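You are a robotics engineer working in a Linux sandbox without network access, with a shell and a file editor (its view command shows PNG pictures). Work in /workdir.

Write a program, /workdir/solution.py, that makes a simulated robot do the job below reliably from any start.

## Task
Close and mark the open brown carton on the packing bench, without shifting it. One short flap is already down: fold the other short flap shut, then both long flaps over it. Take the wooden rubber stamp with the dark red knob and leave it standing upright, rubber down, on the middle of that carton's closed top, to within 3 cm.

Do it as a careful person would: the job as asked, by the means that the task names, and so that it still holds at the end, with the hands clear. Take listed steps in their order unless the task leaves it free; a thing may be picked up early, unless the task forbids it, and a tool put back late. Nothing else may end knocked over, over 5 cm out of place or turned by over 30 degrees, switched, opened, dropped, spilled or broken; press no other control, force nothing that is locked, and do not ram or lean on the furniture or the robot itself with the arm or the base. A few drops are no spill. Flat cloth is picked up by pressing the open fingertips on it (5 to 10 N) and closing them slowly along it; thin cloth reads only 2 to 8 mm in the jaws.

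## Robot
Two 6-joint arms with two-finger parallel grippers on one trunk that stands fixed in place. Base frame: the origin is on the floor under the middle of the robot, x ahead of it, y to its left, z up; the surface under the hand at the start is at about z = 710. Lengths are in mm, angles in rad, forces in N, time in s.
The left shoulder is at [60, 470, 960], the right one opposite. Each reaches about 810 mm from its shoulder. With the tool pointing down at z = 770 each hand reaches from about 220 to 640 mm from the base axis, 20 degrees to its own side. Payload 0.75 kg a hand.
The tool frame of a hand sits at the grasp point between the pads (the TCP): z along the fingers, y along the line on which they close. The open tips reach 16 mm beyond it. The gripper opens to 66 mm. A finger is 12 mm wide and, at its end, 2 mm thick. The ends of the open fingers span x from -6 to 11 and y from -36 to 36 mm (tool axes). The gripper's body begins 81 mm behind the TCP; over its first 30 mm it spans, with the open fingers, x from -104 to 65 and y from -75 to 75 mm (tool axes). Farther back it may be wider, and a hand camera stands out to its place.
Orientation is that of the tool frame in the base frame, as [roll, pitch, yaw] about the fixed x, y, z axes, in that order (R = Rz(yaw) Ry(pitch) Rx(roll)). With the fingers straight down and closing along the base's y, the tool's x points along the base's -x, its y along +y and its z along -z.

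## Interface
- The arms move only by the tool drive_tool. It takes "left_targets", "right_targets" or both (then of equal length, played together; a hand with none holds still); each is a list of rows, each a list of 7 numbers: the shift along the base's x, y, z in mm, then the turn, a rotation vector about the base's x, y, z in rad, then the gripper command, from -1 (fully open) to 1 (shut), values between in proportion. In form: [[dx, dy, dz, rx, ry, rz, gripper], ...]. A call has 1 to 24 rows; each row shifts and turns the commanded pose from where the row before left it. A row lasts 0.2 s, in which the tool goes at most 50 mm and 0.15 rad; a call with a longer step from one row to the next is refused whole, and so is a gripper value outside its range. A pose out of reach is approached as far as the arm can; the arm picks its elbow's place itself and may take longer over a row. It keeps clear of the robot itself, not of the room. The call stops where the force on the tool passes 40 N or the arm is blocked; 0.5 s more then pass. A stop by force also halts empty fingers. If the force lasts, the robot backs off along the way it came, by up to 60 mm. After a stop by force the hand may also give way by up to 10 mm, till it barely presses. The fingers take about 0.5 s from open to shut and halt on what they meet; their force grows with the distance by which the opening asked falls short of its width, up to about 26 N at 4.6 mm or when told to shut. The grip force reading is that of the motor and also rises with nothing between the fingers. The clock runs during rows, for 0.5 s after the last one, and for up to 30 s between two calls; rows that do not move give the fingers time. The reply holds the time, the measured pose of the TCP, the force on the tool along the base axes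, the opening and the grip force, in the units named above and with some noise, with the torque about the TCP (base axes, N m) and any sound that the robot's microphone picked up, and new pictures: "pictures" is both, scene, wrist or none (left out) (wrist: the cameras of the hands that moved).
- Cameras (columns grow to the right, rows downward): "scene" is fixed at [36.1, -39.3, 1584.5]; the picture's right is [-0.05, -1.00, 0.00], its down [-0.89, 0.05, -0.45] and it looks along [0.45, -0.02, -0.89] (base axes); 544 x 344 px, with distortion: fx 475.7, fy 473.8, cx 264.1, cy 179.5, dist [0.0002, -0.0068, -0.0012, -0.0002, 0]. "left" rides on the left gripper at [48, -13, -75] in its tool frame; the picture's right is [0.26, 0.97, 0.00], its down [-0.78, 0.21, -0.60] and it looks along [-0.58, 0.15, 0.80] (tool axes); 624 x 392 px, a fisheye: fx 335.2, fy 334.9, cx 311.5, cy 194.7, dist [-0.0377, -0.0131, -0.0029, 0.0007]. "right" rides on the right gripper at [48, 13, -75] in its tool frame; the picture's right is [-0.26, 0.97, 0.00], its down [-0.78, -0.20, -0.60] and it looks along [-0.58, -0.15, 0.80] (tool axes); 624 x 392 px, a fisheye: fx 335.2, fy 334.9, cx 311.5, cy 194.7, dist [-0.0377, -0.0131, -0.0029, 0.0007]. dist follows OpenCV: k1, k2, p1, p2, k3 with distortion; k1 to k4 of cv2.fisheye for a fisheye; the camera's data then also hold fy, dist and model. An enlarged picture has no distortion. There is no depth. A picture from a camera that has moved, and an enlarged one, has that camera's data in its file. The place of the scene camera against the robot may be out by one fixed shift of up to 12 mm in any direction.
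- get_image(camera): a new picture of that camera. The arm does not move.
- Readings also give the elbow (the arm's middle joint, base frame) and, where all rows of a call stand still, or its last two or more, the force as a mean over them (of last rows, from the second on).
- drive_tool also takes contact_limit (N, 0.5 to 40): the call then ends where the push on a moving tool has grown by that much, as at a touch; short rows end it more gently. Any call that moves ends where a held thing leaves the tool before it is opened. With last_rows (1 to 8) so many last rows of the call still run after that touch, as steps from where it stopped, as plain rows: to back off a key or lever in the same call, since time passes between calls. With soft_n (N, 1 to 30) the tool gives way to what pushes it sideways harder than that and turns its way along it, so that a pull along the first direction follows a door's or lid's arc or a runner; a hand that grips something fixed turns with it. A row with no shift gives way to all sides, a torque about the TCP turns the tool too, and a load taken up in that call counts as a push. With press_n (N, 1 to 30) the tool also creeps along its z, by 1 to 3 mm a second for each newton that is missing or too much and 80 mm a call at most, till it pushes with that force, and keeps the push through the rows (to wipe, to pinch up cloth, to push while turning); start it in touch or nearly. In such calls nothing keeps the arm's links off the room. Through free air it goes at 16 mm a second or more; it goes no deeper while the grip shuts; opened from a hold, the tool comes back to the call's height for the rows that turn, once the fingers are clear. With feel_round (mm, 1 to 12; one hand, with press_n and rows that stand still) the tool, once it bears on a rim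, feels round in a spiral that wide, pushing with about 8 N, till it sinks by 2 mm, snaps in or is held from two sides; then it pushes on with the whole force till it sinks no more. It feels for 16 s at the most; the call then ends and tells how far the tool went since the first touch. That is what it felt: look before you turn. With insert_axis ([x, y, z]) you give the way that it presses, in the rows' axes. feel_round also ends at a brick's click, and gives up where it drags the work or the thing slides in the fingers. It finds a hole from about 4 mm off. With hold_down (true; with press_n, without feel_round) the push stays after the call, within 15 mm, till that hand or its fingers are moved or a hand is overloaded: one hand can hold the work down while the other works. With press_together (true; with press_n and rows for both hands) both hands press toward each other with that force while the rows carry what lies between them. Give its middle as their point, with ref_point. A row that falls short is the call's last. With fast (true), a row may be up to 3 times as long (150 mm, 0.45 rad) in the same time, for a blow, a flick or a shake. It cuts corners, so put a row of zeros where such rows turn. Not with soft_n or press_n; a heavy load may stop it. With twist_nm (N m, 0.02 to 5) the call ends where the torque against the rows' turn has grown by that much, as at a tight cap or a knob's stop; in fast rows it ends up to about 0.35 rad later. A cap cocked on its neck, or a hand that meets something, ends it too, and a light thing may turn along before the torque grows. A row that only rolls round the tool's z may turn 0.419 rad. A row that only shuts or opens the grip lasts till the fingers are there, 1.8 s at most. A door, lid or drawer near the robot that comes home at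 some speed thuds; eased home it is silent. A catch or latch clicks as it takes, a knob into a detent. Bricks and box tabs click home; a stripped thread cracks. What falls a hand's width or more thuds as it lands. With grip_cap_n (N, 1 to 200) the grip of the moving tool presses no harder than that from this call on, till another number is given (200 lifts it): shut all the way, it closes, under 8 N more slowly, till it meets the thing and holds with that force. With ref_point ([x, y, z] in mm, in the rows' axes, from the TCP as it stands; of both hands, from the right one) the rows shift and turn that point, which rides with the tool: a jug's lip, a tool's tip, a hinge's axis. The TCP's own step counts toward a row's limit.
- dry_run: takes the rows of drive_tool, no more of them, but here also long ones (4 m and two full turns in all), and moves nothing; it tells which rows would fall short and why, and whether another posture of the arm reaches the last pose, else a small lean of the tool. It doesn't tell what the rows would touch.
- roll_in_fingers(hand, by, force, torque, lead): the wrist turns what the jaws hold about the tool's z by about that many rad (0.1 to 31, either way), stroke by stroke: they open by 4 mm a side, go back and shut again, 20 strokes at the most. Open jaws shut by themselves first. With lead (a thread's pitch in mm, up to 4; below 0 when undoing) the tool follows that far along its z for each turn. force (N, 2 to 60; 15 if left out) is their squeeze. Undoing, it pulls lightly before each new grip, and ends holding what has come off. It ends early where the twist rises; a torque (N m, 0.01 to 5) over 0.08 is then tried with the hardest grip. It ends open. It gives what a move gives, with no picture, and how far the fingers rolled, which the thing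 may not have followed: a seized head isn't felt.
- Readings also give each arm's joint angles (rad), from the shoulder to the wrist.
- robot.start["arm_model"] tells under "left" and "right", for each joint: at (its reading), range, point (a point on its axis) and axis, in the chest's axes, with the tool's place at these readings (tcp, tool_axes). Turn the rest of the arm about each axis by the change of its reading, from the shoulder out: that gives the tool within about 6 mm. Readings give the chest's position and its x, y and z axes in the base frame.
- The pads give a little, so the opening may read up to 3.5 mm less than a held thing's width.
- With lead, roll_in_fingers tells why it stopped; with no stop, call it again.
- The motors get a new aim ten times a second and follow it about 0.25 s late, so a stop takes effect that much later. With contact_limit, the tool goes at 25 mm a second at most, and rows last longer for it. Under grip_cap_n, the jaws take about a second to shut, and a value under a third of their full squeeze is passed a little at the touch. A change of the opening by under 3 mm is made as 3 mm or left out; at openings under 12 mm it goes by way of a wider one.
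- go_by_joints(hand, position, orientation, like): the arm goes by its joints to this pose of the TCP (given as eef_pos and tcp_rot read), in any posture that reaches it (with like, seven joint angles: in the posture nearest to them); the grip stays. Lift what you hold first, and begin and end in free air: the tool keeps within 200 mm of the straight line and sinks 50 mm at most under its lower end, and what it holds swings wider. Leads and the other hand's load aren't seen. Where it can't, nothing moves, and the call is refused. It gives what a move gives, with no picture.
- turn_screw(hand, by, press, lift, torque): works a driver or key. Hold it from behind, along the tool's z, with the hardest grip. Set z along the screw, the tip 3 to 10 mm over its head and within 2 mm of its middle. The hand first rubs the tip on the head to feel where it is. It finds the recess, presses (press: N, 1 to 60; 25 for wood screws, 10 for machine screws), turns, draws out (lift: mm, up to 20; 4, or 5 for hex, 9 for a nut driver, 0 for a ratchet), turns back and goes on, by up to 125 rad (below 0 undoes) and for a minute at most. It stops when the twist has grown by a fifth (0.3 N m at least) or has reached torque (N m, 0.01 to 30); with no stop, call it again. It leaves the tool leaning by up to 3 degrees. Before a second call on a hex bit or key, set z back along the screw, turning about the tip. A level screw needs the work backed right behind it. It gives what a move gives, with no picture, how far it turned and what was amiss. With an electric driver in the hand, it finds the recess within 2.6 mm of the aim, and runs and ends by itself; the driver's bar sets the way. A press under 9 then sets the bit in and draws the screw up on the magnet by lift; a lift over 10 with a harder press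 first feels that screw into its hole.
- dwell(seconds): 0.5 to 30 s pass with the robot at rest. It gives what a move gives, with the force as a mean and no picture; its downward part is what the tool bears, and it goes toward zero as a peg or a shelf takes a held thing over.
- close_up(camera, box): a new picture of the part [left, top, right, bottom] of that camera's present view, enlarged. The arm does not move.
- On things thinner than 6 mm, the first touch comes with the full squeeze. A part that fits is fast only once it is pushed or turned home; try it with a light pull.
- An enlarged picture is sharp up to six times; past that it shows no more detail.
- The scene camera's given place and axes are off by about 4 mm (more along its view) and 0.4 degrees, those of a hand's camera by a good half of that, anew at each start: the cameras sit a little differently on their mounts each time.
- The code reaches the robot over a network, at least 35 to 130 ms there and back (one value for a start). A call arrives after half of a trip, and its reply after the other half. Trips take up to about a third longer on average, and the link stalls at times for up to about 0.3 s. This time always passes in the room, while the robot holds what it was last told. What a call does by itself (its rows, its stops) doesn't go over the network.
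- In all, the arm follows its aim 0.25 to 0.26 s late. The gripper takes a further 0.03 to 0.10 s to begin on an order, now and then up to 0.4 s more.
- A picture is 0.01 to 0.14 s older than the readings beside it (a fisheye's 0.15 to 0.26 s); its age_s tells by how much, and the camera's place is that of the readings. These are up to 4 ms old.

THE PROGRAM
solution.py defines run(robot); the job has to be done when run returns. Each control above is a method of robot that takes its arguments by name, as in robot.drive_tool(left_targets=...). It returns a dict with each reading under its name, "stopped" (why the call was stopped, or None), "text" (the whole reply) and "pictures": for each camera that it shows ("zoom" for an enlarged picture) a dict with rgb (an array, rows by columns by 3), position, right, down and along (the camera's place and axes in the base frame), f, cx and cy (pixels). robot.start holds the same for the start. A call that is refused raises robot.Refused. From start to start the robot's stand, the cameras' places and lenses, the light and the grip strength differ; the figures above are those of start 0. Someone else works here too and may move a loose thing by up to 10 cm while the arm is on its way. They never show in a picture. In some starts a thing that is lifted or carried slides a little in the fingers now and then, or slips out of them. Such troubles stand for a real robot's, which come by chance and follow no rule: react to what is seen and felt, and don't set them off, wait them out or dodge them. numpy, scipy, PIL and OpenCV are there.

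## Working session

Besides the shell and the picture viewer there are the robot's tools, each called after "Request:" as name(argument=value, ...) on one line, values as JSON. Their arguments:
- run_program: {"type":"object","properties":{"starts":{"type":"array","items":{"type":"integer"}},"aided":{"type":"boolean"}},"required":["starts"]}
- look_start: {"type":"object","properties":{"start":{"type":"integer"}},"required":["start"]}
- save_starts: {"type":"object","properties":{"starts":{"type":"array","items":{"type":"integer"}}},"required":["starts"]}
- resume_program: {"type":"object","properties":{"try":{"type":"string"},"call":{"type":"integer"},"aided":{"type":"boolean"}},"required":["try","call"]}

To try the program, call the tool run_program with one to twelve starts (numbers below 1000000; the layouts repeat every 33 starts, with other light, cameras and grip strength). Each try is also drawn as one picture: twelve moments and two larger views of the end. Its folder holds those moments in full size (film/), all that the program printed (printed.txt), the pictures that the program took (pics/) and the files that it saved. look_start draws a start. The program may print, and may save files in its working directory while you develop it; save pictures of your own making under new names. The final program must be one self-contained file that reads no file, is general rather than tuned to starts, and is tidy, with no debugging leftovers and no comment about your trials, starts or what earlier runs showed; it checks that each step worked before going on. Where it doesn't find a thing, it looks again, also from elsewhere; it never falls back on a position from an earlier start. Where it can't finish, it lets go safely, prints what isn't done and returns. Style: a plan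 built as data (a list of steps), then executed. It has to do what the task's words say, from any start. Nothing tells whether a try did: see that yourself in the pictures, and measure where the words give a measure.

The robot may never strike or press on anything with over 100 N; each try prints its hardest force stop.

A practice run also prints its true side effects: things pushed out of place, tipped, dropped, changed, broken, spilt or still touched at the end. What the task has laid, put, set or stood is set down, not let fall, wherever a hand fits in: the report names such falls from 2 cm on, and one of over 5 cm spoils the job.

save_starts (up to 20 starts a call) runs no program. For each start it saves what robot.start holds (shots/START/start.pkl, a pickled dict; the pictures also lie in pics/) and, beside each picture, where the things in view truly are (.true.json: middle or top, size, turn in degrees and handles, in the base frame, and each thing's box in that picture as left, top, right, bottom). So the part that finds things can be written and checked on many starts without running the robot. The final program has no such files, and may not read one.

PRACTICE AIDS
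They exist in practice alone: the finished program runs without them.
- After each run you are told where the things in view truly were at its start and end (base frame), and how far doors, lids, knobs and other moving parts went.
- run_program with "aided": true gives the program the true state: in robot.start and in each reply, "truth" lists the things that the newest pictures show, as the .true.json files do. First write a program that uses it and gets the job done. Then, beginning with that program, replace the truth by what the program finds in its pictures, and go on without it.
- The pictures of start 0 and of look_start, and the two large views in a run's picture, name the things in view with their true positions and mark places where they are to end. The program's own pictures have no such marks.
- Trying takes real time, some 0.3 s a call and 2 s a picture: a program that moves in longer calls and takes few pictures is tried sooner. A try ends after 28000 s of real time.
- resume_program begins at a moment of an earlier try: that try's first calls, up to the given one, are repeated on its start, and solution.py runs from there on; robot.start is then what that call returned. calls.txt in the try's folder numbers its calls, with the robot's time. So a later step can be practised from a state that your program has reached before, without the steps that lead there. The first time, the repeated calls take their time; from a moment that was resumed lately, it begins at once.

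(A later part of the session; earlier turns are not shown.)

```bash
cd /workdir/dev && cat build.sh && cat p1.py p2.py
```

```text
#!/bin/bash
# build.sh [extra files]: solution.py = parts + extras
cd /workdir/dev; cat p1.py p2.py p3.py p4.py > final.py; cat final.py "$@" > ../solution.py; python3 -c "import sys; sys.path.insert(0,'/workdir'); import solution"; rm -rf /workdir/__pycache__
"""Close the open carton on the bench and stand the rubber stamp on the middle of its top.

Carton and stamp are found by fitting the outlines of simple shapes to the pictures. Lengths are in mm, forces in N,
angles in degrees.
"""
from collections import Counter, namedtuple
from itertools import product

import cv2
import numpy as np
from scipy.spatial.transform import Rotation

UP = np.array([0.0, 0.0, 1.0])
BENCH_Z = 710.0
BENCH_RGB = np.array([200.0, 175.0, 95.0])
WORK_AREA = ((120.0, 720.0), (-660.0, 660.0))
NONE, CARD, WOOD, KNOB = range(4)

# The carton in its own frame: origin under its middle, y along its length. A flap stands at 0 and is shut at -90;
# leeway is how far off its middle it may be pushed.
CARTON_HALF = np.array([58.5, 84.0, 63.5])
CARTON_TOP = 134.0
CARD_HALF = 1.5
Flap = namedtuple("Flap", "hinge outward length width leeway")
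FLAPS = {
    "short a": Flap(np.array([0.0, -82.0, 128.0]), np.array([0.0, -1.0, 0.0]), 57.0, 104.0, 0.0),
    "short b": Flap(np.array([0.0, 82.0, 128.0]), np.array([0.0, 1.0, 0.0]), 57.0, 104.0, 0.0),
    "long a": Flap(np.array([-57.0, 0.0, 133.0]), np.array([-1.0, 0.0, 0.0]), 57.0, 161.0, 20.0),
    "long b": Flap(np.array([57.0, 0.0, 133.0]), np.array([1.0, 0.0, 0.0]), 57.0, 161.0, 20.0),
}
SHORT_FLAPS, LONG_FLAPS = ("short a", "short b"), ("long a", "long b")
STANDING, SHUT = 5.0, -90.0
FLAP_ANGLES = (SHUT, -70.0, -55.0, -40.0, -25.0, -10.0, STANDING, 20.0, 40.0, 60.0)

# The stamp in its own frame: origin in the middle of the knob, z up the handle. HANDLE: (depth, radius).
KNOB_HEIGHT, KNOB_RADIUS = 61.0, 14.0
BLOCK_HALF, BLOCK_DEPTH = np.array([12.5, 27.5, 8.5]), 49.5
HANDLE = [(0, 14.0), (4, 12.3), (8, 10.8), (12, 9.3), (16, 7.7), (20, 6.4), (24, 6.0), (28, 6.1), (32, 6.3), (36, 6.6), (41, 8.4)]

# The robot. FINGER: cross-sections along the tool's z as (z, x from, x to, y from, y to), y counted from the pad.
UPPER_ARM, FOREARM, HAND_LENGTH, FINGERTIP = 306.0, 300.0, 200.0, 16.0
FINGER = [(17, -6, 7, 0, 3), (-15, -17, 18, 0, 15), (-45, -28, 30, 2, 27), (-72, -22, 22, 4, 27)]
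FINGERS_DOWN = np.diag([-1.0, 1.0, -1.0])
OPEN, CLOSED, WIDEST = -1.0, 1.0, 66.0
HAND_SLANT = 3.5
PARK = {"left": np.array([250.0, 380.0, 1030.0]), "right": np.array([250.0, -400.0, 1030.0])}
CLEAR_Z = BENCH_Z + 250.0

CARTON_MATCH, STAMP_MATCH = 0.5, 0.36
CENTRED, UPRIGHT = 20.0, 20.0
TRIES, ROUNDS = 6, 30


class Trouble(Exception):
    """A step did not go as planned."""


# ---------------------------------------------------------------- shapes

def unit(v):
    return v / np.linalg.norm(v, axis=-1, keepdims=True)


def dot(a, b):
    return (a * b).sum(-1)


def turn(axis, degrees):
    return Rotation.from_rotvec(np.radians(degrees) * unit(np.asarray(axis, float))).as_matrix()


def angle_between(a, b):
    return np.degrees(np.arccos(np.clip(dot(unit(a), unit(b)), -1, 1)))


def bearing(v):
    return np.degrees(np.arctan2(v[1], v[0]))


def at_height(point, height):
    return np.array([point[0], point[1], height])


def ramp(x, low, high):
    return np.clip((x - low) / (high - low), 0, 1)


class Pose(namedtuple("Pose", "rot pos")):
    def apply(self, points):
        return points @ self.rot.T + self.pos

    def local(self, points):
        return (points - self.pos) @ self.rot

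    def shifted(self, shift):
        return Pose(self.rot, self.pos + shift)

    def at_height(self, height):
        return Pose(self.rot, at_height(self.pos, height))


class Box(namedtuple("Box", "pose half colour")):
    def hit(self, origin, rays):
        """Distance along each ray to the box (inf: missed), and the axis of the face that it meets."""
        start, step = self.pose.local(origin), rays @ self.pose.rot + 1e-12
        near = (-np.sign(step) * self.half - start) / step
        far = (np.sign(step) * self.half - start) / step
        entry = near.max(1)
        return np.where((entry < far.min(1)) & (entry > 0), entry, np.inf), near.argmax(1)

    def outline(self, origin, spacing):
        """Points on the edges, with the edges' directions."""
        points, tangents = [], []
        for axis, first, second in product(range(3), (1.0, -1.0), (1.0, -1.0)):
            count = int(2 * self.half[axis] / spacing)
            edge = np.tile(np.insert([first, second], axis, 0), (count, 1))
            edge[:, axis] = (np.arange(count) + 0.5) / max(count, 1) * 2 - 1
            points.append(self.pose.apply(edge * self.half))
            tangents.append(np.tile(self.pose.rot[:, axis], (count, 1)))
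        return np.vstack(points), np.vstack(tangents)

    def distance(self, points):
        outside = np.abs(self.pose.local(points)) - self.half
        return np.linalg.norm(np.maximum(outside, 0), axis=-1) + np.minimum(outside.max(-1), 0)


class Ball(namedtuple("Ball", "centre radius colour")):
    def hit(self, origin, rays):
        offset = self.centre - origin
        along = rays @ offset
        gap = self.radius ** 2 - offset @ offset + along ** 2
        return np.where(gap > 0, along - np.sqrt(np.abs(gap)), np.inf), np.zeros(len(rays), int)

    def outline(self, origin, spacing):
        distance = np.linalg.norm(self.centre - origin)
        sight = (self.centre - origin) / distance
        side = unit(np.cross(sight, np.eye(3)[np.abs(sight).argmin()]))
        angles = np.linspace(0, 2 * np.pi, int(2 * np.pi * self.radius / spacing), endpoint=False)[:, None]
        radial = np.cos(angles) * side + np.sin(angles) * np.cross(sight, side)
        sine = min(self.radius / distance, 0.99)
        return self.centre + self.radius * (radial * np.sqrt(1 - sine ** 2) - sight * sine), np.cross(sight, radial)


STAMP = [Box(Pose(np.eye(3), -BLOCK_DEPTH * UP), BLOCK_HALF, WOOD)] + [Ball(-depth * UP, r, KNOB) for depth, r in HANDLE]

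# How the stamp can rest (standing, on its broad side, on one end): its turn, the knob's height, the distinct yaws.
STAMP_RESTS = [
    (np.eye(3), KNOB_HEIGHT, range(0, 180, 20)),
    (turn([0, 1, 0], 88), KNOB_RADIUS, range(0, 360, 15)),
    (turn([1, 0, 0], 108), KNOB_RADIUS, range(0, 360, 15)),
]


def flap_direction(flap, degrees):
    return np.sin(np.radians(degrees)) * flap.outward + np.cos(np.radians(degrees)) * UP


def carton_shape(angles):
    """The body, and each flap that is named at its angle."""
    shape = [Box(Pose(np.eye(3), CARTON_HALF[2] * UP), CARTON_HALF, CARD)]
    for name, angle in angles.items():
        flap = FLAPS[name]
        along, direction = np.cross(UP, flap.outward), flap_direction(flap, angle)
        axes = np.column_stack([along, direction, np.cross(along, direction)])
        half = np.array([flap.width / 2, flap.length / 2, CARD_HALF])
        shape.append(Box(Pose(axes, flap.hinge + direction * flap.length / 2), half, CARD))
    return shape


def first_hit(shape, origin, rays):
    """For each ray: the distance to the shape, a label for the surface met (-1: none), and its colour."""
    distances, faces = map(np.array, zip(*[part.hit(origin, rays) for part in shape]))
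    nearest, each = distances.argmin(0), np.arange(len(rays))
    distance = distances[nearest, each]
    colour = np.where(np.isfinite(distance), np.array([part.colour for part in shape])[nearest], NONE)
    label = np.where(colour == NONE, -1, np.where(colour == KNOB, -2, 3 * nearest + faces[nearest, each]))
    return distance, label, colour


def finger_sections(opening, side, count=14):
    """Corner points of one finger's cross-sections in the tool frame, from the tip to the root."""
    table = np.array(FINGER, float)
    depths = np.linspace(table[0, 0], table[-1, 0], count)
    rows = np.column_stack([np.interp(-depths, -table[:, 0], column) for column in table.T])
    return np.array([[[x, side * (opening / 2 + y), z] for x in (x0, x1) for y in (y0, y1)] for z, x0, x1, y0, y1 in rows])


# ---------------------------------------------------------------- pictures

def bench_colour(rgb):
    """The lit bench top's colour in a picture, by which that camera's brightness and cast are taken out."""
    pixels = cv2.GaussianBlur(rgb.astype(np.float32), (0, 0), 1.0).reshape(-1, 3)
    red, green, blue = pixels.T
    wood = (green > 1.2 * blue) & (red > 0.9 * green) & (red < 1.45 * green) & (green > 30) & (red < 248)
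    if wood.sum() < 500:
        return BENCH_RGB
    return np.median(pixels[wood & (green >= np.median(green[wood]))], axis=0)


class View:
    """A picture with its camera model and a map for each colour that the shapes have."""

    def __init__(self, picture, bench, tool=None, opening=0.0):
        self.picture, self.on_hand = picture, tool is not None
        axes = np.column_stack([picture[key] for key in ("right", "down", "along")])
        self.camera = Pose(Rotation.from_matrix(axes).as_matrix(), np.array(picture["position"], float))
        self.pivot = tool.pos if self.on_hand else self.camera.pos
        self.focal = np.array([picture["f"], picture.get("fy", picture["f"])])
        self.centre = np.array([picture["cx"], picture["cy"]])
        self.size = np.array(picture["rgb"].shape[1::-1])
        self.unhidden = np.ones(picture["rgb"].shape[:2], np.uint8)
        if self.on_hand:
            for side in (-1, 1):
                corners = np.clip(self.project(tool.apply(finger_sections(opening, side))), -4000, 4000)
                for near, far in zip(corners, corners[1:]):
                    cv2.fillConvexPoly(self.unhidden, cv2.convexHull(np.vstack([near, far]).astype(np.int32)), 0)
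            self.unhidden = cv2.erode(self.unhidden, np.ones((7, 7), np.uint8))
        rgb = cv2.GaussianBlur(picture["rgb"].astype(np.float32), (0, 0), 0.8) * (BENCH_RGB / bench).astype(np.float32)
        red, green, blue = np.moveaxis(rgb, 2, 0)
        hue, paleness = (green - blue) / np.maximum(red - blue, 3), green / (red + 1)
        warm = ramp((red - blue) / (red + 8), 0.12, 0.24)
        card = warm * ramp(hue, 0.40, 0.50) * ramp(hue, 0.70, 0.63)
        wood = warm * ramp(paleness, 0.42, 0.62) * ramp(hue + paleness, 1.39, 1.30)
        knob = warm * ramp(red, 115, 85) * ramp(paleness, 0.18, 0.30) * ramp(paleness, 0.68, 0.52) * ramp(hue, 0.55, 0.45)
        self.colours = np.dstack([np.zeros_like(hue), card, wood, knob])
        self.tones = np.dstack([np.log(rgb + 15), 2 * warm * np.clip(hue, 0, 1)])
        self.blurred = {}

    def project(self, points):
        x, y, z = np.moveaxis(self.camera.local(points), -1, 0)
        radius = np.hypot(x, y) + 1e-9
        k = self.picture.get("dist")
        if self.picture.get("model") == "fisheye":
            angle = np.minimum(np.arctan2(radius, z), 1.5)
            spread = angle * np.polyval([k[3], k[2], k[1], k[0], 1], angle * angle)
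        else:
            spread = np.minimum(radius / np.maximum(z, 1e-3), 1.5)
            if k is not None:
                spread = spread * np.polyval([k[4], k[1], k[0], 1], spread * spread)
        return np.stack([x, y], -1) * (spread / radius)[..., None] * self.focal + self.centre

    def scale(self, point):
        """Pixels per millimetre at a point."""
        return self.focal[0] / np.linalg.norm(point - self.camera.pos)

    def in_line(self, point, height):
        """The point at another height that looks the same from the camera."""
        sight = point - self.camera.pos
        return self.camera.pos + sight * (height - self.camera.pos[2]) / sight[2]

    def shows(self, pixels):
        inside = np.all((pixels >= 3) & (pixels < self.size - 3), axis=-1)
        column, row = np.moveaxis(np.clip(pixels, 0, self.size - 1).astype(int), -1, 0)
        return inside & (self.unhidden[row, column] > 0)

    def sample(self, pixels, blur):
        """Colour maps and tones at the pixels (an array of rows by columns by 2), blurred."""
        if blur not in self.blurred:
            self.blurred[blur] = [cv2.GaussianBlur(image, (0, 0), blur) for image in (self.colours, self.tones)]
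        pixels = pixels.astype(np.float32)
        return [cv2.remap(image, pixels, None, cv2.INTER_LINEAR, borderMode=cv2.BORDER_REPLICATE) for image in self.blurred[blur]]

    def patches(self, colour, radius, height, count):
        """Places within reach, at that height, where a patch of that colour and radius shows; the clearest first."""
        pitch = radius / 6
        xs, ys = (np.arange(low, high, pitch) for low, high in WORK_AREA)
        grid = np.stack(np.meshgrid(xs, ys, [height], indexing="ij"), -1)[:, :, 0]
        pixels = self.project(grid)
        plan = self.sample(pixels, 0.8)[0][..., colour] * self.shows(pixels)
        strength = cv2.GaussianBlur(plan, (0, 0), 3.5) - 0.5 * cv2.GaussianBlur(plan, (0, 0), 9)
        peak = (strength == cv2.dilate(strength, np.ones((13, 13), np.uint8))) & (strength > 0.15)
        return grid[peak][np.argsort(-strength[peak])[:count]]


class Outline:
    """The edges of a shape that a view should show at a pose, and how well it shows them at poses near that one."""

    def __init__(self, view, shape, pose, parts=None):
        self.view, self.scale = view, view.scale(pose.pos)
        origin = pose.local(view.camera.pos)
        edges = [part.outline(origin, max(6.0 / self.scale, 1.5)) for part in (parts or shape)]
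        points, tangents = np.vstack([edge[0] for edge in edges]), np.vstack([edge[1] for edge in edges])
        visible = first_hit(shape, origin, unit(points - origin))[0] > np.linalg.norm(points - origin, axis=1) - 1.0
        points, across = points[visible], unit(np.cross(points - origin, tangents)[visible] + 1e-9)

        def beside(sign):
            _, label, colour = first_hit(shape, origin, unit(points + 0.25 * sign * across - origin))
            past_a_slit = first_hit(shape, origin, unit(points + 6.0 * sign * across - origin))[2]
            return label, np.where(colour == NONE, past_a_slit, colour)

        (label_a, colour_a), (label_b, colour_b) = beside(1), beside(-1)
        pixels = view.project(pose.apply(points))
        keep = (label_a != label_b) & view.shows(pixels)
        self.share = keep.sum() / max((label_a != label_b).sum(), 1)
        self.points = points[keep]
        self.normals = unit(view.project(pose.apply(points + 0.25 * across))[keep] - pixels[keep] + 1e-9)
        self.sides = (np.eye(4)[colour_a[keep]] - np.eye(4)[colour_b[keep]]).astype(np.float32)
        self.coloured = self.sides.any(1)
        self.usable = len(self.points) >= 12

    def evidence(self, points, tolerance):
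        """Colour contrast (-1 to 1) and edge strength (0 to 1) for each row of placed points; tolerance in mm."""
        pixels = self.view.project(points)
        reach = 2 ** (np.round(2 * np.log2(np.clip(tolerance * self.scale, 1.4, 22))) / 2)
        colour_a, tone_a = self.view.sample(pixels + reach * self.normals, 0.5 * reach)
        colour_b, tone_b = self.view.sample(pixels - reach * self.normals, 0.5 * reach)
        contrast = np.clip(np.einsum("ijk,jk->ij", colour_a - colour_b, self.sides), -1, 1)
        step = np.sqrt(np.einsum("ijk,ijk->ij", tone_a - tone_b, tone_a - tone_b))
        return contrast, step / (step + 0.6)

    def score(self, points, tolerance):
        contrast, edge = self.evidence(points, tolerance)
        return (contrast + edge).mean(1)


# pose: where the hand has to be sent; seen: the same as the slanting hand's camera has it; match: 0 to 1;
# share: how much of the outline is in view.
Fit = namedtuple("Fit", "pose seen score match share")


def fit(view, shape, pose, shift, spin, tolerances):
    """Refine a shape's pose in a view. shift (mm) and spin (degrees about the base axes) tell how far it may be out.

    A hand is turned some degrees away from its reading; that slant is found along with the pose.
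    """
    slant = HAND_SLANT if view.on_hand else 0.0
    sigma = np.concatenate([np.ones(3) * shift, np.radians(np.ones(3) * spin), np.radians(np.ones(3) * slant)])
    rng = np.random.default_rng(0)

    def placed(steps):
        steps = steps * sigma
        rot, pos = Rotation.from_rotvec(steps[:, 3:6]).as_matrix() @ pose.rot, pose.pos + steps[:, :3]
        leaning = Rotation.from_rotvec(steps[:, 6:]).as_matrix()
        return Pose(rot, pos), Pose(leaning @ rot, np.einsum("nij,nj->ni", leaning, pos - view.pivot) + view.pivot)

    def single(step):
        return [Pose(batch.rot[0], batch.pos[0]) for batch in placed(step[None])]

    mean, spread, trials = np.zeros(9), np.eye(9), 1200
    for tolerance in tolerances:
        outline = Outline(view, shape, single(mean)[1])
        if not outline.usable:
            return Fit(pose, pose, 0.0, 0.0, outline.share)
        for _ in range(6):
            steps = rng.multivariate_normal(mean, spread, trials)
            seen = placed(steps)[1]
            points = outline.points @ seen.rot.transpose(0, 2, 1) + seen.pos[:, None]
            best = steps[np.argsort(0.002 * (steps ** 2).sum(1) - outline.score(points, tolerance))[:30]]
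            spread = 0.8 * (best - mean).T @ (best - mean) / len(best) + 0.2 * spread
            mean, trials = best.mean(0), 300
        spread = 2.0 * spread
    found, seen = single(mean)
    outline = Outline(view, shape, seen)
    if outline.coloured.sum() < 6:
        return Fit(pose, pose, 0.0, 0.0, outline.share)
    contrast, edge = (row[0] for row in outline.evidence(seen.apply(outline.points)[None], 1.5 * tolerances[-1]))
    return Fit(found, seen, float((contrast + edge).mean()), float(contrast[outline.coloured].mean()), outline.share)


def likeliest(view, shape, seeds, span, tolerance, count):
    """Slide each seed pose over the bench by up to span; the poses that suit the view best."""
    steps = np.arange(-span, span + 0.1, 0.7 * tolerance)
    offsets = np.stack(np.meshgrid(steps, steps, [0.0]), -1).reshape(-1, 3)
    ranked = []
    for seed in seeds:
        outline = Outline(view, shape, seed)
        if outline.usable and outline.share > 0.4:
            scores = outline.score(seed.apply(outline.points) + offsets[:, None], tolerance)
            ranked.append((scores.max(), seed.shifted(offsets[scores.argmax()])))
    return [pose for _, pose in sorted(ranked, key=lambda entry: -entry[0])[:count]]


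def best_of(fits, least_match):
    return max((found for found in fits if found and found.match >= least_match), key=lambda found: found.score, default=None)


def fit_carton(view, angles, pose):
    return fit(view, carton_shape(angles), pose, 10, (0, 0, 2), (8, 4, 2, 1))


def fit_stamp(view, pose, shift, spin):
    return fit(view, STAMP, pose, shift, spin, (3, 1.5, 0.8, 0.5))


def search_stamp(view, knob, floors):
    """The stamp with its knob in line with a place: standing or lying, on any of the floors."""
    seeds = [Pose(turn(UP, yaw) @ rest, view.in_line(knob, floor + height))
             for floor in floors for rest, height, yaws in STAMP_RESTS for yaw in yaws]
    return best_of((fit_stamp(view, pose, 6, (5, 5, 8)) for pose in likeliest(view, STAMP, seeds, 8.5, 3, 4)), STAMP_MATCH)


def flap_misfit(view, seen, angles, name):
    """For each of FLAP_ANGLES: how much of the view, in areas of that flap, is not as the flap at this angle has it.

    Each face of the carton should show as card in one even tone, and the rest as something else.
    """
    flap, pitch = FLAPS[name], 3.0
    reach = np.arange(-flap.length, flap.length, pitch)
    sweep = np.stack(np.meshgrid(np.arange(-flap.width / 2, flap.width / 2, pitch), reach, reach), -1).reshape(-1, 3)
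    sweep = sweep[(sweep[:, 2] >= 0) & (np.hypot(sweep[:, 1], sweep[:, 2]) <= flap.length)]
    points = flap.hinge + sweep @ np.array([np.cross(UP, flap.outward), flap.outward, UP])
    pixels = view.project(seen.apply(points))
    chosen = np.unique(np.round(pixels / (pitch * view.scale(seen.pos))), axis=0, return_index=True)[1]
    chosen = chosen[view.shows(pixels[chosen])]
    misfit = np.zeros(len(FLAP_ANGLES))
    if len(chosen) == 0:
        return misfit
    colours, tones = (row[0] for row in view.sample(pixels[chosen][None], 1.0))
    origin, opening = seen.local(view.camera.pos), 2
    for index, angle in enumerate(FLAP_ANGLES):
        labels = first_hit(carton_shape({**angles, name: angle}), origin, unit(points[chosen] - origin))[1]
        for label in np.unique(labels):
            card, tone = colours[labels == label, CARD], tones[labels == label, 0]
            if label < 0:
                misfit[index] += card.sum()
            elif label == opening:
                misfit[index] += 0.35 * len(card)
            else:
                misfit[index] += np.minimum(1 - card + np.abs(tone - np.median(tone)) / 1.2, 1).sum()
    return misfit * pitch ** 2 / (flap.width * flap.length)
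```

```bash
cd /workdir/dev && cat p3.py
```

```text
# ---------------------------------------------------------------- arms

def hand_axes(yaw, tilt, lean):
    """Tool axes with the camera facing the bearing yaw and the fingers tilted from straight down toward the bearing lean."""
    return turn(UP, lean) @ turn([0, 1, 0], -tilt) @ turn(UP, yaw - lean) @ FINGERS_DOWN


def hand_points(opening):
    """Points on the hand in the tool frame, and the room that each should keep."""
    fingers = np.vstack([finger_sections(opening, side, 7).reshape(-1, 3) for side in (-1, 1)])
    body = np.array(list(product((-104, -60, -20, 25, 65), (-75, -38, 0, 38, 75), (-81, -111))), float)
    wrist = np.array(list(product((-60, 0, 50), (-45, 0, 45), (-150, -190, -230))), float)
    points = np.vstack([fingers, body, wrist])
    return points, 15 * ramp(points[:, 2], 10, -40)


def room(rots, positions, opening, carton, shape):
    """For each hand pose, the room that it has to spare toward the bench and the carton."""
    points, margin = hand_points(opening)
    cloud = points @ rots.transpose(0, 2, 1) + positions[:, None]
    gaps = [cloud[..., 2] - carton.pos[2]] + [part.distance(carton.local(cloud)) for part in shape]
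    return (np.min(gaps, axis=0) - margin).min(1)


def crowding(spare, wanted):
    """A cost for having less room to spare than is wanted; inf where there is none."""
    return np.where(spare > -3, (np.maximum(wanted - spare, 0) / 5) ** 2, np.inf)


class Arm:
    """One arm: its readings, the pose that it was last sent to, and its moves."""

    def __init__(self, robot, side):
        start = robot.start
        self.robot, self.side, self.grip = robot, side, OPEN
        self.read(start)
        self.aim = self.pose
        self.shoulder = np.add(start["chest position"], start["arm_model"][side]["point"][1])
        camera = start["pictures"][side]
        self.lens = self.pose.local(np.array(camera["position"]))
        self.sight = unit(np.array(camera["along"]) - 0.2 * np.array(camera["down"])) @ self.pose.rot

    def read(self, reply):
        turned = Rotation.from_euler("xyz", reply[f"{self.side}_tcp_rot"]).as_matrix()
        self.pose = Pose(turned, np.array(reply[f"{self.side}_eef_pos"]))
        self.lift, self.opening = reply[f"{self.side}_ft_force"][2], reply[f"{self.side}_opening"]

    def holds(self):
        return self.grip == CLOSED and 6 < self.opening < 34

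    def strain(self, rots, positions):
        """For each pose, how awkward it is for the arm: far out, or with the wrist straight or much turned; inf: no way."""
        x_axis, y_axis, z_axis = np.moveaxis(rots, -1, 0)
        wrist = positions - HAND_LENGTH * z_axis - self.shoulder
        span, outward = np.linalg.norm(wrist, axis=-1), unit(wrist * [1, 1, 0])
        rise = np.arcsin(wrist[:, 2] / span)
        upper, fore = (rise + sign * np.arccos(np.clip((a * a + span * span - b * b) / (2 * a * span), -1, 1))
                       for sign, a, b in ((1, UPPER_ARM, FOREARM), (-1, FOREARM, UPPER_ARM)))
        forearm = np.cos(fore)[:, None] * outward + np.sin(fore)[:, None] * UP
        sideways, bend_axis = np.cross(UP, outward), unit(np.cross(forearm, z_axis) + 1e-9)
        bend, roll = angle_between(forearm, z_axis), angle_between(bend_axis, sideways)
        twist = np.degrees(np.abs(np.arctan2(dot(x_axis, bend_axis), dot(y_axis, bend_axis))))
        cost = (np.maximum(span - 520, 0) / 35) ** 2 + (np.maximum(35 - bend, 0) / 10) ** 2 + (roll / 50) ** 2 + (twist / 90) ** 2
        possible = (span < 592) & (dot(wrist, outward) > 120) & (np.degrees(upper) > 11) & (bend < 118) & (roll < 110) & (twist < 160)
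        return np.where(possible, cost, np.inf)

    def drive(self, rows):
        for first in range(0, len(rows), 24):
            reply = self.robot.drive_tool(**{f"{self.side}_targets": rows[first:first + 24]}, pictures="none")
            self.read(reply)
            if reply["stopped"]:
                self.aim = self.pose
                raise Trouble(f"the {self.side} arm was stopped: {reply['stopped']}")

    def move(self, *poses, pace=35.0, rest=0):
        """Go through the poses in straight lines, pace mm a row, then stand still for some rows."""
        rows = []
        for pose in poses:
            shift, spin = pose.pos - self.aim.pos, Rotation.from_matrix(pose.rot @ self.aim.rot.T).as_rotvec()
            count = int(max(np.linalg.norm(shift) / pace, np.linalg.norm(spin) / 0.12)) + 1
            rows += [[*(shift / count).tolist(), *(spin / count).tolist(), self.grip]] * count
            self.aim = pose
        self.drive(rows + [[0.0] * 6 + [self.grip]] * rest)

    def set_grip(self, grip):
        self.grip = grip
        self.move(rest=4)

    def steer(self, point, pace=7.0):
        """Head for a point, making up for how far the soft joints now trail their aim."""
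        self.move(Pose(self.aim.rot, point + np.clip(self.aim.pos - self.pose.pos, -25, 25)), pace=pace)

    def settle(self, point, within=2.0):
        for _ in range(6):
            if np.linalg.norm(self.pose.pos - point) < within:
                break
            self.steer(point)

    def lower_to_touch(self, height):
        """Go down in small steps till the hand rests on something near the height expected; False if nothing is there."""
        sliding = []
        while self.pose.pos[2] > height - 10 and self.pose.pos[2] - self.aim.pos[2] < 22:
            before = self.pose.pos[2]
            self.move(self.aim.shifted(-3 * UP))
            if before - self.pose.pos[2] > 2:
                sliding.append(self.lift)
            elif before - self.pose.pos[2] < 1 and self.lift > (np.median(sliding) + 4.5 if sliding else 14):
                break
        return abs(self.pose.pos[2] - height) < 10

    def watching(self, point, distance):
        """The pose from which the hand's camera has a point between the open fingers."""
        heading = bearing(point - self.shoulder)
        rot = hand_axes(heading, 20, heading)
        return Pose(rot, point - rot @ (self.lens + distance * self.sight))

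    def rise(self):
        if self.aim.pos[2] < CLEAR_Z:
            self.move(self.aim.at_height(CLEAR_Z), pace=20)

    def park(self):
        if np.linalg.norm(self.aim.pos - PARK[self.side]) > 1:
            self.rise()
            self.grip = OPEN
            self.move(Pose(FINGERS_DOWN, PARK[self.side]))
```

```bash
cd /workdir/dev && cat p4.py && cat harness.py
```

```text
# ---------------------------------------------------------------- the job

Sighting = namedtuple("Sighting", "view fit")
Grasp = namedtuple("Grasp", "arm pick place")


class Job:
    """What is known of the carton and the stamp, and the ways to look at and handle them."""

    def __init__(self, robot):
        self.robot = robot
        self.arms = {side: Arm(robot, side) for side in PARK}
        self.bench = {camera: bench_colour(picture["rgb"]) for camera, picture in robot.start["pictures"].items()}
        self.carton = None
        self.angles = {**dict.fromkeys(FLAPS, STANDING), "short b": SHUT}
        self.miss = None
        self.surveyor = None
        self.taken_from = None
        self.folds = Counter()

    # Looking

    def as_view(self, camera, picture):
        arm = self.arms.get(camera)
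        return View(picture, self.bench[camera], arm.pose, arm.opening) if arm else View(picture, self.bench[camera])

    def view(self, camera):
        return self.as_view(camera, self.robot.get_image(camera=camera)["pictures"][camera])

    def enlarged(self, camera, view, point, radius):
        half = max(radius * view.scale(point), 20)
        middle = np.clip(view.project(point), 0, view.size)
        box = np.concatenate([np.maximum(middle - half, 0), np.minimum(middle + half, view.size)])
        return self.as_view(camera, self.robot.close_up(camera=camera, box=box.astype(int).tolist())["pictures"]["zoom"])

    def look_around(self, sight):
        """Try a search with the scene camera, then with the hands' cameras from several places."""
        self.park()
        found = sight("scene")
        for (x, y), (side, sign) in product(((400, 200), (380, -30), (540, 120), (280, 60)), (("right", -1), ("left", 1))):
            if found:
                break
            arm = self.arms[side]
            self.park(but=arm)
            arm.move(arm.watching(np.array([x, sign * y, BENCH_Z + 40]), 440), rest=2)
            found = sight(side)
        return found

    def sight_carton(self, camera):
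        """The carton in that camera's view: near where it was, or else wherever card shows."""
        view, shape = self.view(camera), carton_shape(self.angles)
        searches = [([self.carton], 110, 1)] if self.carton else []
        yaws = np.arange(-84, 90, 12) + bearing(self.carton.rot[:, 0]) if self.carton else np.arange(0, 360, 12)
        for place in view.patches(CARD, 95, BENCH_Z + 120, 3):
            searches.append(([Pose(turn(UP, yaw), at_height(place, BENCH_Z)) for yaw in yaws], 63, 3))
        for seeds, span, count in searches:
            guesses = likeliest(view, shape, seeds, span, 9, count)
            if guesses:
                close = self.enlarged(camera, view, guesses[0].pos + 100 * UP, 150)
                found = best_of((fit_carton(close, self.angles, guess) for guess in guesses), CARTON_MATCH)
                if found:
                    self.carton = found.pose
                    return Sighting(close, found)
        return None

    def sight_stamp(self, camera):
        """The stamp in that camera's view, wherever dark red shows."""
        view, fits = self.view(camera), []
        for place in view.patches(KNOB, KNOB_RADIUS, BENCH_Z + 70, 6):
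            floors = [BENCH_Z + 7]
            if self.over_carton(view.in_line(place, BENCH_Z + CARTON_TOP + 40), 40):
                floors.append(BENCH_Z + CARTON_TOP)
            fits.append(search_stamp(self.enlarged(camera, view, place, 90), place, floors))
            if best_of(fits, 0.6):
                break
        return best_of(fits, STAMP_MATCH)

    def over_carton(self, point, margin=0.0):
        return np.all(np.abs(self.carton.local(point)[:2]) < CARTON_HALF[:2] + margin)

    def read_flaps(self, sightings):
        """The flaps' angles by all sightings together. Short flaps that lie under a long one are shut."""
        angles = dict(self.angles)
        for name in LONG_FLAPS + SHORT_FLAPS:
            if name in SHORT_FLAPS and any(angles[cover] == SHUT for cover in LONG_FLAPS):
                angles[name] = SHUT
                continue
            misfit = sum(flap_misfit(view, found.seen, angles, name) for view, found in sightings)
            if misfit[FLAP_ANGLES.index(angles[name])] > misfit.min() + 0.14:
                angles[name] = FLAP_ANGLES[misfit.argmin()]
        return angles

    def stamp_miss(self, sightings):
        """From the middle of the top to the stamp, if it is seen standing there."""
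        misses = []
        for view, carton in sightings:
            top = carton.seen.apply(CARTON_TOP * UP)[2]
            places = [place for place in view.patches(KNOB, KNOB_RADIUS, top + KNOB_HEIGHT, 3) if self.over_carton(place, 10)]
            stamp = best_of((search_stamp(view, place, [top]) for place in places), STAMP_MATCH)
            if stamp and angle_between(stamp.seen.rot[:, 2], carton.seen.rot[:, 2]) < UPRIGHT:
                eye, knob = carton.seen.local(view.camera.pos), carton.seen.local(stamp.seen.pos)
                knob = eye + (knob - eye) * (CARTON_TOP + KNOB_HEIGHT - eye[2]) / (knob - eye)[2]
                misses.append(self.carton.rot @ at_height(knob, 0))
        return np.mean(misses, axis=0) if misses else None

    def survey(self, arm=None):
        """Measure the carton with the scene camera and a hand's own, and see how its flaps and the stamp are."""
        self.surveyor = None
        self.park()
        sightings = [self.sight_carton("scene")]
        if not (self.carton or self.look_around(self.sight_carton)):
            raise Trouble("the open carton is not to be seen")
        arm = arm or min(self.arms.values(), key=lambda each: np.linalg.norm(each.shoulder - self.carton.pos))
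        self.park(but=arm)
        arm.move(arm.watching(at_height(self.carton.pos, BENCH_Z + 103), 320), rest=2)
        sightings.append(self.sight_carton(arm.side))
        if not sightings[-1]:
            self.look_around(self.sight_carton)
            raise Trouble(f"the {arm.side} hand does not see the carton")
        sightings = [sighting for sighting in sightings if sighting]
        angles = self.read_flaps(sightings)
        if angles != self.angles:
            self.angles = angles
            self.carton = fit_carton(sightings[-1].view, angles, self.carton).pose
        self.miss = self.stamp_miss(sightings) if self.flaps_shut(FLAPS) else None
        self.surveyor = arm

    def survey_with(self, arm):
        """Have this hand measure the carton itself, since each hand is off its readings in its own way."""
        if self.surveyor is not arm:
            angles = self.angles
            self.survey(arm)
            if self.angles != angles:
                raise Trouble("a flap is not as it was")

    def confirm_carton(self, arm):
        view, shape = self.view(arm.side), carton_shape(self.angles)
        for guess in likeliest(view, shape, [self.carton], 110, 9, 1):
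            found = fit_carton(view, self.angles, guess)
            if found.match > CARTON_MATCH and np.linalg.norm((found.pose.pos - self.carton.pos)[:2]) > 20:
                raise Trouble("the carton has been moved")

    # Flaps

    def flaps_shut(self, names):
        return all(self.angles[name] == SHUT for name in names)

    def fingertip_path(self, name, arm):
        """From beside a flap, over its arc, to just above its shut place; wider if it leans out or was missed before."""
        flap, radius = FLAPS[name], 41.0
        along = np.cross(UP, flap.outward)
        pivot = flap.hinge + along * np.clip(self.carton.local(arm.shoulder) @ along, -flap.leeway, flap.leeway)
        lead_in = [(35, 41), (22, 41), (10, 41)]
        if self.angles[name] > STANDING or self.folds[name]:
            lead_in = [(65, 20), (53, 23), (42, 28), (31, 33), (21, 37), (10, 40)]
        path = [pivot + out * flap.outward + up * UP for out, up in lead_in]
        path += [pivot + radius * flap_direction(flap, angle) + 2 * UP for angle in np.linspace(0, -75, 7)]
        return self.carton.apply(np.array(path))

    def choose_push(self, name):
        """The arm and tool axes that follow a flap's path with most ease and room, the camera facing the carton."""
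        inward = bearing(-self.carton.rot @ FLAPS[name].outward)
        options = np.array(list(product(range(-90, 91, 30), range(0, 46, 5), range(0, 360, 15))))
        rots = np.array([hand_axes(inward + askew, tilt, lean) for askew, tilt, lean in options])
        others = carton_shape({other: angle for other, angle in self.angles.items() if other != name and angle != SHUT})
        best, least = None, np.inf
        for arm in self.arms.values():
            path = self.fingertip_path(name, arm)
            beside, upright, shut = (path[index] - FINGERTIP * rots[..., 2] for index in (0, -7, -1))
            past_it = room(rots, beside, 0, self.carton, carton_shape(self.angles))
            past_others = np.min([room(rots, stop, 0, self.carton, others) for stop in (beside, upright, shut)], axis=0)
            cost = np.mean([arm.strain(rots, stop) for stop in (beside * [1, 1, 0] + CLEAR_Z * UP, beside, shut)], axis=0)
            cost += (options[:, 0] / 70) ** 2 + (options[:, 1] / 30) ** 2 + 0.3 * (arm is not self.surveyor)
            cost += crowding(past_it + 8, 16) + crowding(past_others, 12)
            if cost.min() < least:
                best, least = (arm, rots[cost.argmin()]), cost.min()
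        if not best:
            raise Trouble("the flap is out of reach")
        return best

    def fold(self, names):
        """Push the nearest of these flaps that is still up through its arc with the shut fingers, and press it home."""
        name = min((name for name in names if self.angles[name] != SHUT),
                   key=lambda name: np.linalg.norm(self.carton.apply(FLAPS[name].hinge)[:2]))
        arm, rot = self.choose_push(name)
        self.survey_with(arm)
        path = self.fingertip_path(name, arm) - FINGERTIP * rot[:, 2]
        arm.move(Pose(rot, at_height(path[0], CLEAR_Z)), rest=2)
        self.confirm_carton(arm)
        self.folds[name] += 1
        arm.set_grip(CLOSED)
        arm.move(Pose(rot, path[0] + 25 * UP), pace=20)
        for point in path:
            arm.steer(point)
        if not arm.lower_to_touch(self.carton.apply(FLAPS[name].hinge)[2] + CARD_HALF + 2 - FINGERTIP * rot[2, 2]):
            raise Trouble("the fingers did not come to rest on the shut flap")
        self.angles = {**self.angles, name: SHUT}
        arm.rise()

    # The stamp

    def stamp_in_place(self):
        return self.miss is not None and np.linalg.norm(self.miss) < CENTRED

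    @staticmethod
    def approach(rots, stamp):
        """Where the TCP is to look at the stamp, to be just short of it, and to grip its knob."""
        lying = angle_between(stamp.rot[:, 2], UP) > 45
        return [stamp.pos - rots @ np.array(knob, float) for knob in ((-45, 0, 110), (0, 0, 45), (0, 0, 7 if lying else 2))]

    def choose_grasp(self, stamp, arms):
        """The arm, and the tool axes for taking and for placing: jaws square to the handle, with most ease and room."""
        goal, shape = self.carton.apply((CARTON_TOP + KNOB_HEIGHT) * UP), carton_shape(self.angles)
        tilts, yaws = np.arange(-76, 77, 4), np.arange(0, 360, 10)
        grips = np.array([hand_axes(yaw, tilt, yaw) for tilt in tilts for yaw in yaws])
        handle = stamp.rot if angle_between(stamp.rot[:, 2], UP) > UPRIGHT else np.eye(3)
        picks, above = handle @ grips, np.tile(goal + 30 * UP, (len(grips), 1))
        stops = self.approach(picks, stamp) + [np.tile(at_height(stamp.pos, above[0, 2]), (len(grips), 1))]
        pick_room = np.min([room(picks, stop, WIDEST, self.carton, shape) for stop in stops[:3]], axis=0)
        place_room = room(grips, above - 30 * UP, WIDEST, self.carton, shape)
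        pick_cost, place_cost = crowding(pick_room, 12) + (angle_between(picks[..., 2], -UP) / 40) ** 2, crowding(place_room, 12)
        swing = ((yaws[:, None] - yaws + 180) % 360 - 180) / 90
        best, least = None, np.inf
        for arm in arms:
            taking = pick_cost + np.mean([arm.strain(picks, stop) for stop in stops], axis=0)
            placing = place_cost + arm.strain(grips, above)
            cost = taking.reshape(len(tilts), -1, 1) + placing.reshape(len(tilts), 1, -1) + (handle[2, 2] > 0.7) * swing ** 2
            if cost.min() < least:
                tilt, pick, place = np.unravel_index(cost.argmin(), cost.shape)
                best, least = Grasp(arm, picks[tilt * len(yaws) + pick], grips[tilt * len(yaws) + place]), cost.min()
        if not best:
            raise Trouble("no hand can take the stamp where it is")
        return best

    def take_stamp(self, arm, rot, stamp):
        """Go to the knob in three stages, measuring it anew at each, and grip it. Returns where it was."""
        lookout = Pose(rot, self.approach(rot, stamp)[0])
        arm.move(lookout.at_height(max(CLEAR_Z, lookout.pos[2])), lookout, pace=25, rest=2)
        view = self.view(arm.side)
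        guesses = likeliest(view, STAMP, [stamp.shifted(rise * UP) for rise in (-15, 0, 15)], 30, 3, 2)
        found = best_of((fit_stamp(view, guess, 6, (3, 3, 6)) for guess in guesses), STAMP_MATCH)
        for stage in (1, 2):
            if not found:
                break
            point = self.approach(rot, found.pose)[stage]
            arm.steer(point, pace=12)
            arm.settle(point, within=4 if stage == 1 else 2.5)
            arm.move(rest=1)
            found = best_of([fit_stamp(self.view(arm.side), found.pose, 4, (2, 2, 3))], STAMP_MATCH)
        if not found:
            raise Trouble("the stamp is not where it was")
        arm.settle(self.approach(rot, found.pose)[2])
        self.taken_from = arm.pose
        arm.set_grip(CLOSED)
        if not arm.holds():
            raise Trouble("the fingers missed the knob")
        return found.pose

    def stamp_in_hand(self, arm, expected):
        """The stamp's pose in the tool frame, as the hand's camera now shows it."""
        if not arm.holds():
            raise Trouble("the stamp has slipped out of the fingers")
        view, guess = self.view(arm.side), Pose(arm.pose.rot @ expected.rot, arm.pose.apply(expected.pos))
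        guesses = [Pose(turn(arm.pose.rot[:, 1], swing) @ guess.rot, guess.pos) for swing in (0, -18, 18)]
        found = best_of((fit_stamp(view, each, 4, 6) for each in guesses), STAMP_MATCH)
        return Pose(arm.pose.rot.T @ found.seen.rot, arm.pose.local(found.seen.pos)) if found else expected

    def righted(self, arm, rot, held, goal):
        """Tool axes near rot that hold the stamp as nearly upright over the goal as the arm can."""
        axis = rot @ held.rot[:, 2]
        tilt = angle_between(axis, UP)
        if tilt < 7:
            return rot
        options = np.array(list(product(np.linspace(0, tilt, 7), range(-40, 41, 10))))
        rots = np.array([turn(UP, yaw) @ turn(np.cross(axis, UP), amount) @ rot for amount, yaw in options])
        cost = arm.strain(rots, goal - rots @ held.pos) + ((tilt - options[:, 0]) / 4) ** 2 + (options[:, 1] / 40) ** 2
        if not np.isfinite(cost.min()) or tilt - options[cost.argmin(), 0] > UPRIGHT:
            raise Trouble("the stamp has turned too far in the fingers")
        return rots[cost.argmin()]

    def set_down(self, arm, pose):
        """Lower what the hand holds till it bears near that pose, let go and draw back."""
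        arm.move(Pose(pose.rot, arm.aim.pos))
        arm.settle(at_height(pose.pos, arm.pose.pos[2]), within=3)
        arm.move(arm.aim.at_height(pose.pos[2] + 10), pace=6)
        arm.lower_to_touch(pose.pos[2])
        self.release(arm)

    @staticmethod
    def release(arm):
        arm.set_grip(OPEN)
        arm.move(arm.pose.shifted(-25 * arm.pose.rot[:, 2] + 15 * UP), arm.pose.shifted(-60 * arm.pose.rot[:, 2] + 25 * UP), pace=12)

    def move_stamp(self):
        """Take the stamp by its knob and stand it on the middle of the top."""
        found = self.look_around(self.sight_stamp)
        if not found:
            raise Trouble("the stamp is not to be seen")
        grasp = self.choose_grasp(found.pose, self.arms.values())
        arm = grasp.arm
        self.survey(arm)
        stamp = self.take_stamp(arm, grasp.pick, found.pose)
        held = Pose(arm.pose.rot.T @ stamp.rot, arm.pose.local(stamp.pos))
        goal = self.carton.apply((CARTON_TOP + KNOB_HEIGHT) * UP) if self.miss is None else stamp.pos - self.miss
        above = Pose(grasp.place, goal - grasp.place @ held.pos + 35 * UP)
        arm.move(arm.aim.at_height(above.pos[2]), pace=15)
        arm.settle(at_height(arm.aim.pos, above.pos[2]), within=12)
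        arm.move(above.at_height(arm.aim.pos[2]), pace=15, rest=2)
        held = self.stamp_in_hand(arm, held)
        rot = self.righted(arm, grasp.place, held, goal + 35 * UP)
        foot = rot @ held.apply(-KNOB_HEIGHT * UP)
        self.set_down(arm, Pose(rot, goal - KNOB_HEIGHT * UP - foot))

    # Ending a step

    def park(self, but=None):
        for arm in self.arms.values():
            if arm is not but:
                arm.park()

    def let_go(self):
        """Put back what a hand still holds, and take both hands out of the way."""
        for arm in self.arms.values():
            try:
                if arm.holds() and self.taken_from:
                    arm.rise()
                    arm.move(self.taken_from.at_height(CLEAR_Z), pace=15)
                    self.set_down(arm, self.taken_from)
                elif arm.aim.pos[2] < CLEAR_Z and (arm.grip == OPEN or self.flaps_shut(FLAPS)):
                    self.release(arm)
                arm.park()
            except Trouble as trouble:
                print(f"While clearing the hands: {trouble}")


Step = namedtuple("Step", "task act check")

PLAN = [
    Step("fold the short flap shut", lambda job: job.fold(SHORT_FLAPS), lambda job: job.flaps_shut(SHORT_FLAPS)),
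    Step("fold one long flap over it", lambda job: job.fold(LONG_FLAPS), lambda job: any(job.flaps_shut([name]) for name in LONG_FLAPS)),
    Step("fold the other long flap", lambda job: job.fold(LONG_FLAPS), lambda job: job.flaps_shut(LONG_FLAPS)),
    Step("stand the stamp on the middle of the top", Job.move_stamp, Job.stamp_in_place),
]


def run(robot):
    """Look, do the first step that is not yet seen to be done, and look again."""
    job, undone, tries = Job(robot), PLAN, Counter()
    for _ in range(ROUNDS):
        try:
            job.survey(job.surveyor)
            undone = [step for step in PLAN if not step.check(job)]
            if not undone or tries[undone[0].task] == TRIES:
                break
            tries[undone[0].task] += 1
            undone[0].act(job)
        except (Trouble, robot.Refused) as trouble:
            print(f"Setback: {trouble}")
            job.let_go()
    job.let_go()
    for step in undone:
        print(f"Not done: {step.task}")
    if not undone:
        print(f"The carton is shut, and the stamp stands {np.linalg.norm(job.miss):.0f} mm from the middle of its top.")


# ---- dev harness
import pickle, time, traceback
np.set_printoptions(precision=1, suppress=True, linewidth=220)
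_LOG, _TXT, _TRUTH, _LAST = [], [], {}, {}
def _pr(*a): _TXT.append(' '.join(' '.join(str(x).split()) for x in a))
def _state():
    out = []
    for k, t in _TRUTH.items():
        if 'flap' in k: out.append('%s%.0f' % (k.split()[2][0], t['now']))
    c, s = _TRUTH.get('packing carton'), _TRUTH.get('rubber stamp')
    return ' '.join(sorted(out)) + (' C%s/%.0f' % (c['centre'][:2], c['yaw']) if c else '') + (' S%s/%.0f/%.0f' % (s['centre'], s['yaw'], s['tilt']) if s else '')
class _Proxy:
    def __init__(s, r): s.r, s.start, s.Refused = r, r.start, r.Refused; s.n = 0; s.note(r.start, 'start', {})
    def note(s, r, name, k):
        for t in r.get('truth') or []: _TRUTH[t['name']] = t
        if 'left_eef_pos' in r: _LAST.update({a: b for a, b in r.items() if a not in ('pictures', 'truth', 'text', 'arm_model')})
        if r.get('pictures'): _LOG.append(dict(pics=r['pictures'], truth=dict(_TRUTH), read=dict(_LAST), tag=_STACK[-1] if _STACK else '', n=s.n))
        if name == 'drive_tool':
            h = 'left' if 'left_targets' in k else 'right'
            _pr('   #%d' % s.n, h[0], len(k[h + '_targets']), 't%.0f' % r['time'], np.array(r[h + '_eef_pos']), 'F', np.array(r[h + '_ft_force']), 'op', r[h + '_opening'], 'j', np.degrees(r[h + '_joint angles'][4:]).round(), r['stopped'] or '', _state(), *[l for l in r['text'].split('\n') if 'hear' in l])
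    def __getattr__(s, name):
        def call(**k):
            s.n += 1; r = getattr(s.r, name)(**k); s.note(r, name, k); return r
        return call
_STACK = []
def _show(v):
    if isinstance(v, Fit): return 'Fit(%s yaw %.0f tilt %.0f s%.2f m%.2f sh%.2f)' % (v.pose.pos, bearing(v.pose.rot[:, 0]), angle_between(v.pose.rot[:, 2], UP), v.score, v.match, v.share)
    if isinstance(v, Sighting): return _show(v.fit)
    if isinstance(v, Pose): return 'Pose(%s z%s)' % (v.pos, (v.rot[:, 2] * 100).round())
    if isinstance(v, Arm): return v.side
    if isinstance(v, np.ndarray) and v.shape == (3, 3): return 'R(yaw %.0f tilt %.0f lean %.0f)' % (bearing(-v[:, 0]), angle_between(v[:, 2], -UP), bearing(v[:, 2]))
    if isinstance(v, tuple): return ' '.join(_show(x) for x in v)
    if isinstance(v, (View, Job, list, dict)) and not isinstance(v, dict): return ''
    return str(v)
def _trace(owner, name, args=True):
    f = owner[name] if isinstance(owner, dict) else getattr(owner, name)
    def g(*a, **k):
        _STACK.append(name)
        try: v = f(*a, **k)
        except Trouble as t: _pr(name, 'TROUBLE', t); raise
        finally: _STACK.pop()
        _pr(name, *([_show(x) for x in a if not isinstance(x, dict)] if args else []), '->', _show(v) if name != 'flap_misfit' else (v * 100).round()); return v
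    if isinstance(owner, dict): owner[name] = g
    else: setattr(owner, name, g)
for _n in 'sight_carton sight_stamp read_flaps stamp_miss confirm_carton choose_push choose_grasp take_stamp stamp_in_hand righted set_down survey'.split(): _trace(Job, _n)
_trace(Arm, 'lower_to_touch')
for _n in ('fit_carton', 'fit_stamp'): _trace(globals(), _n, False)
_trace(globals(), 'flap_misfit')
_run = run
def run(robot):
    try: _run(_Proxy(robot))
    except Exception: print(traceback.format_exc())
    finally:
        pickle.dump(_LOG, open('log.pkl', 'wb')); open('rep.txt', 'w').write('\n'.join(_TXT) + '\n')
```

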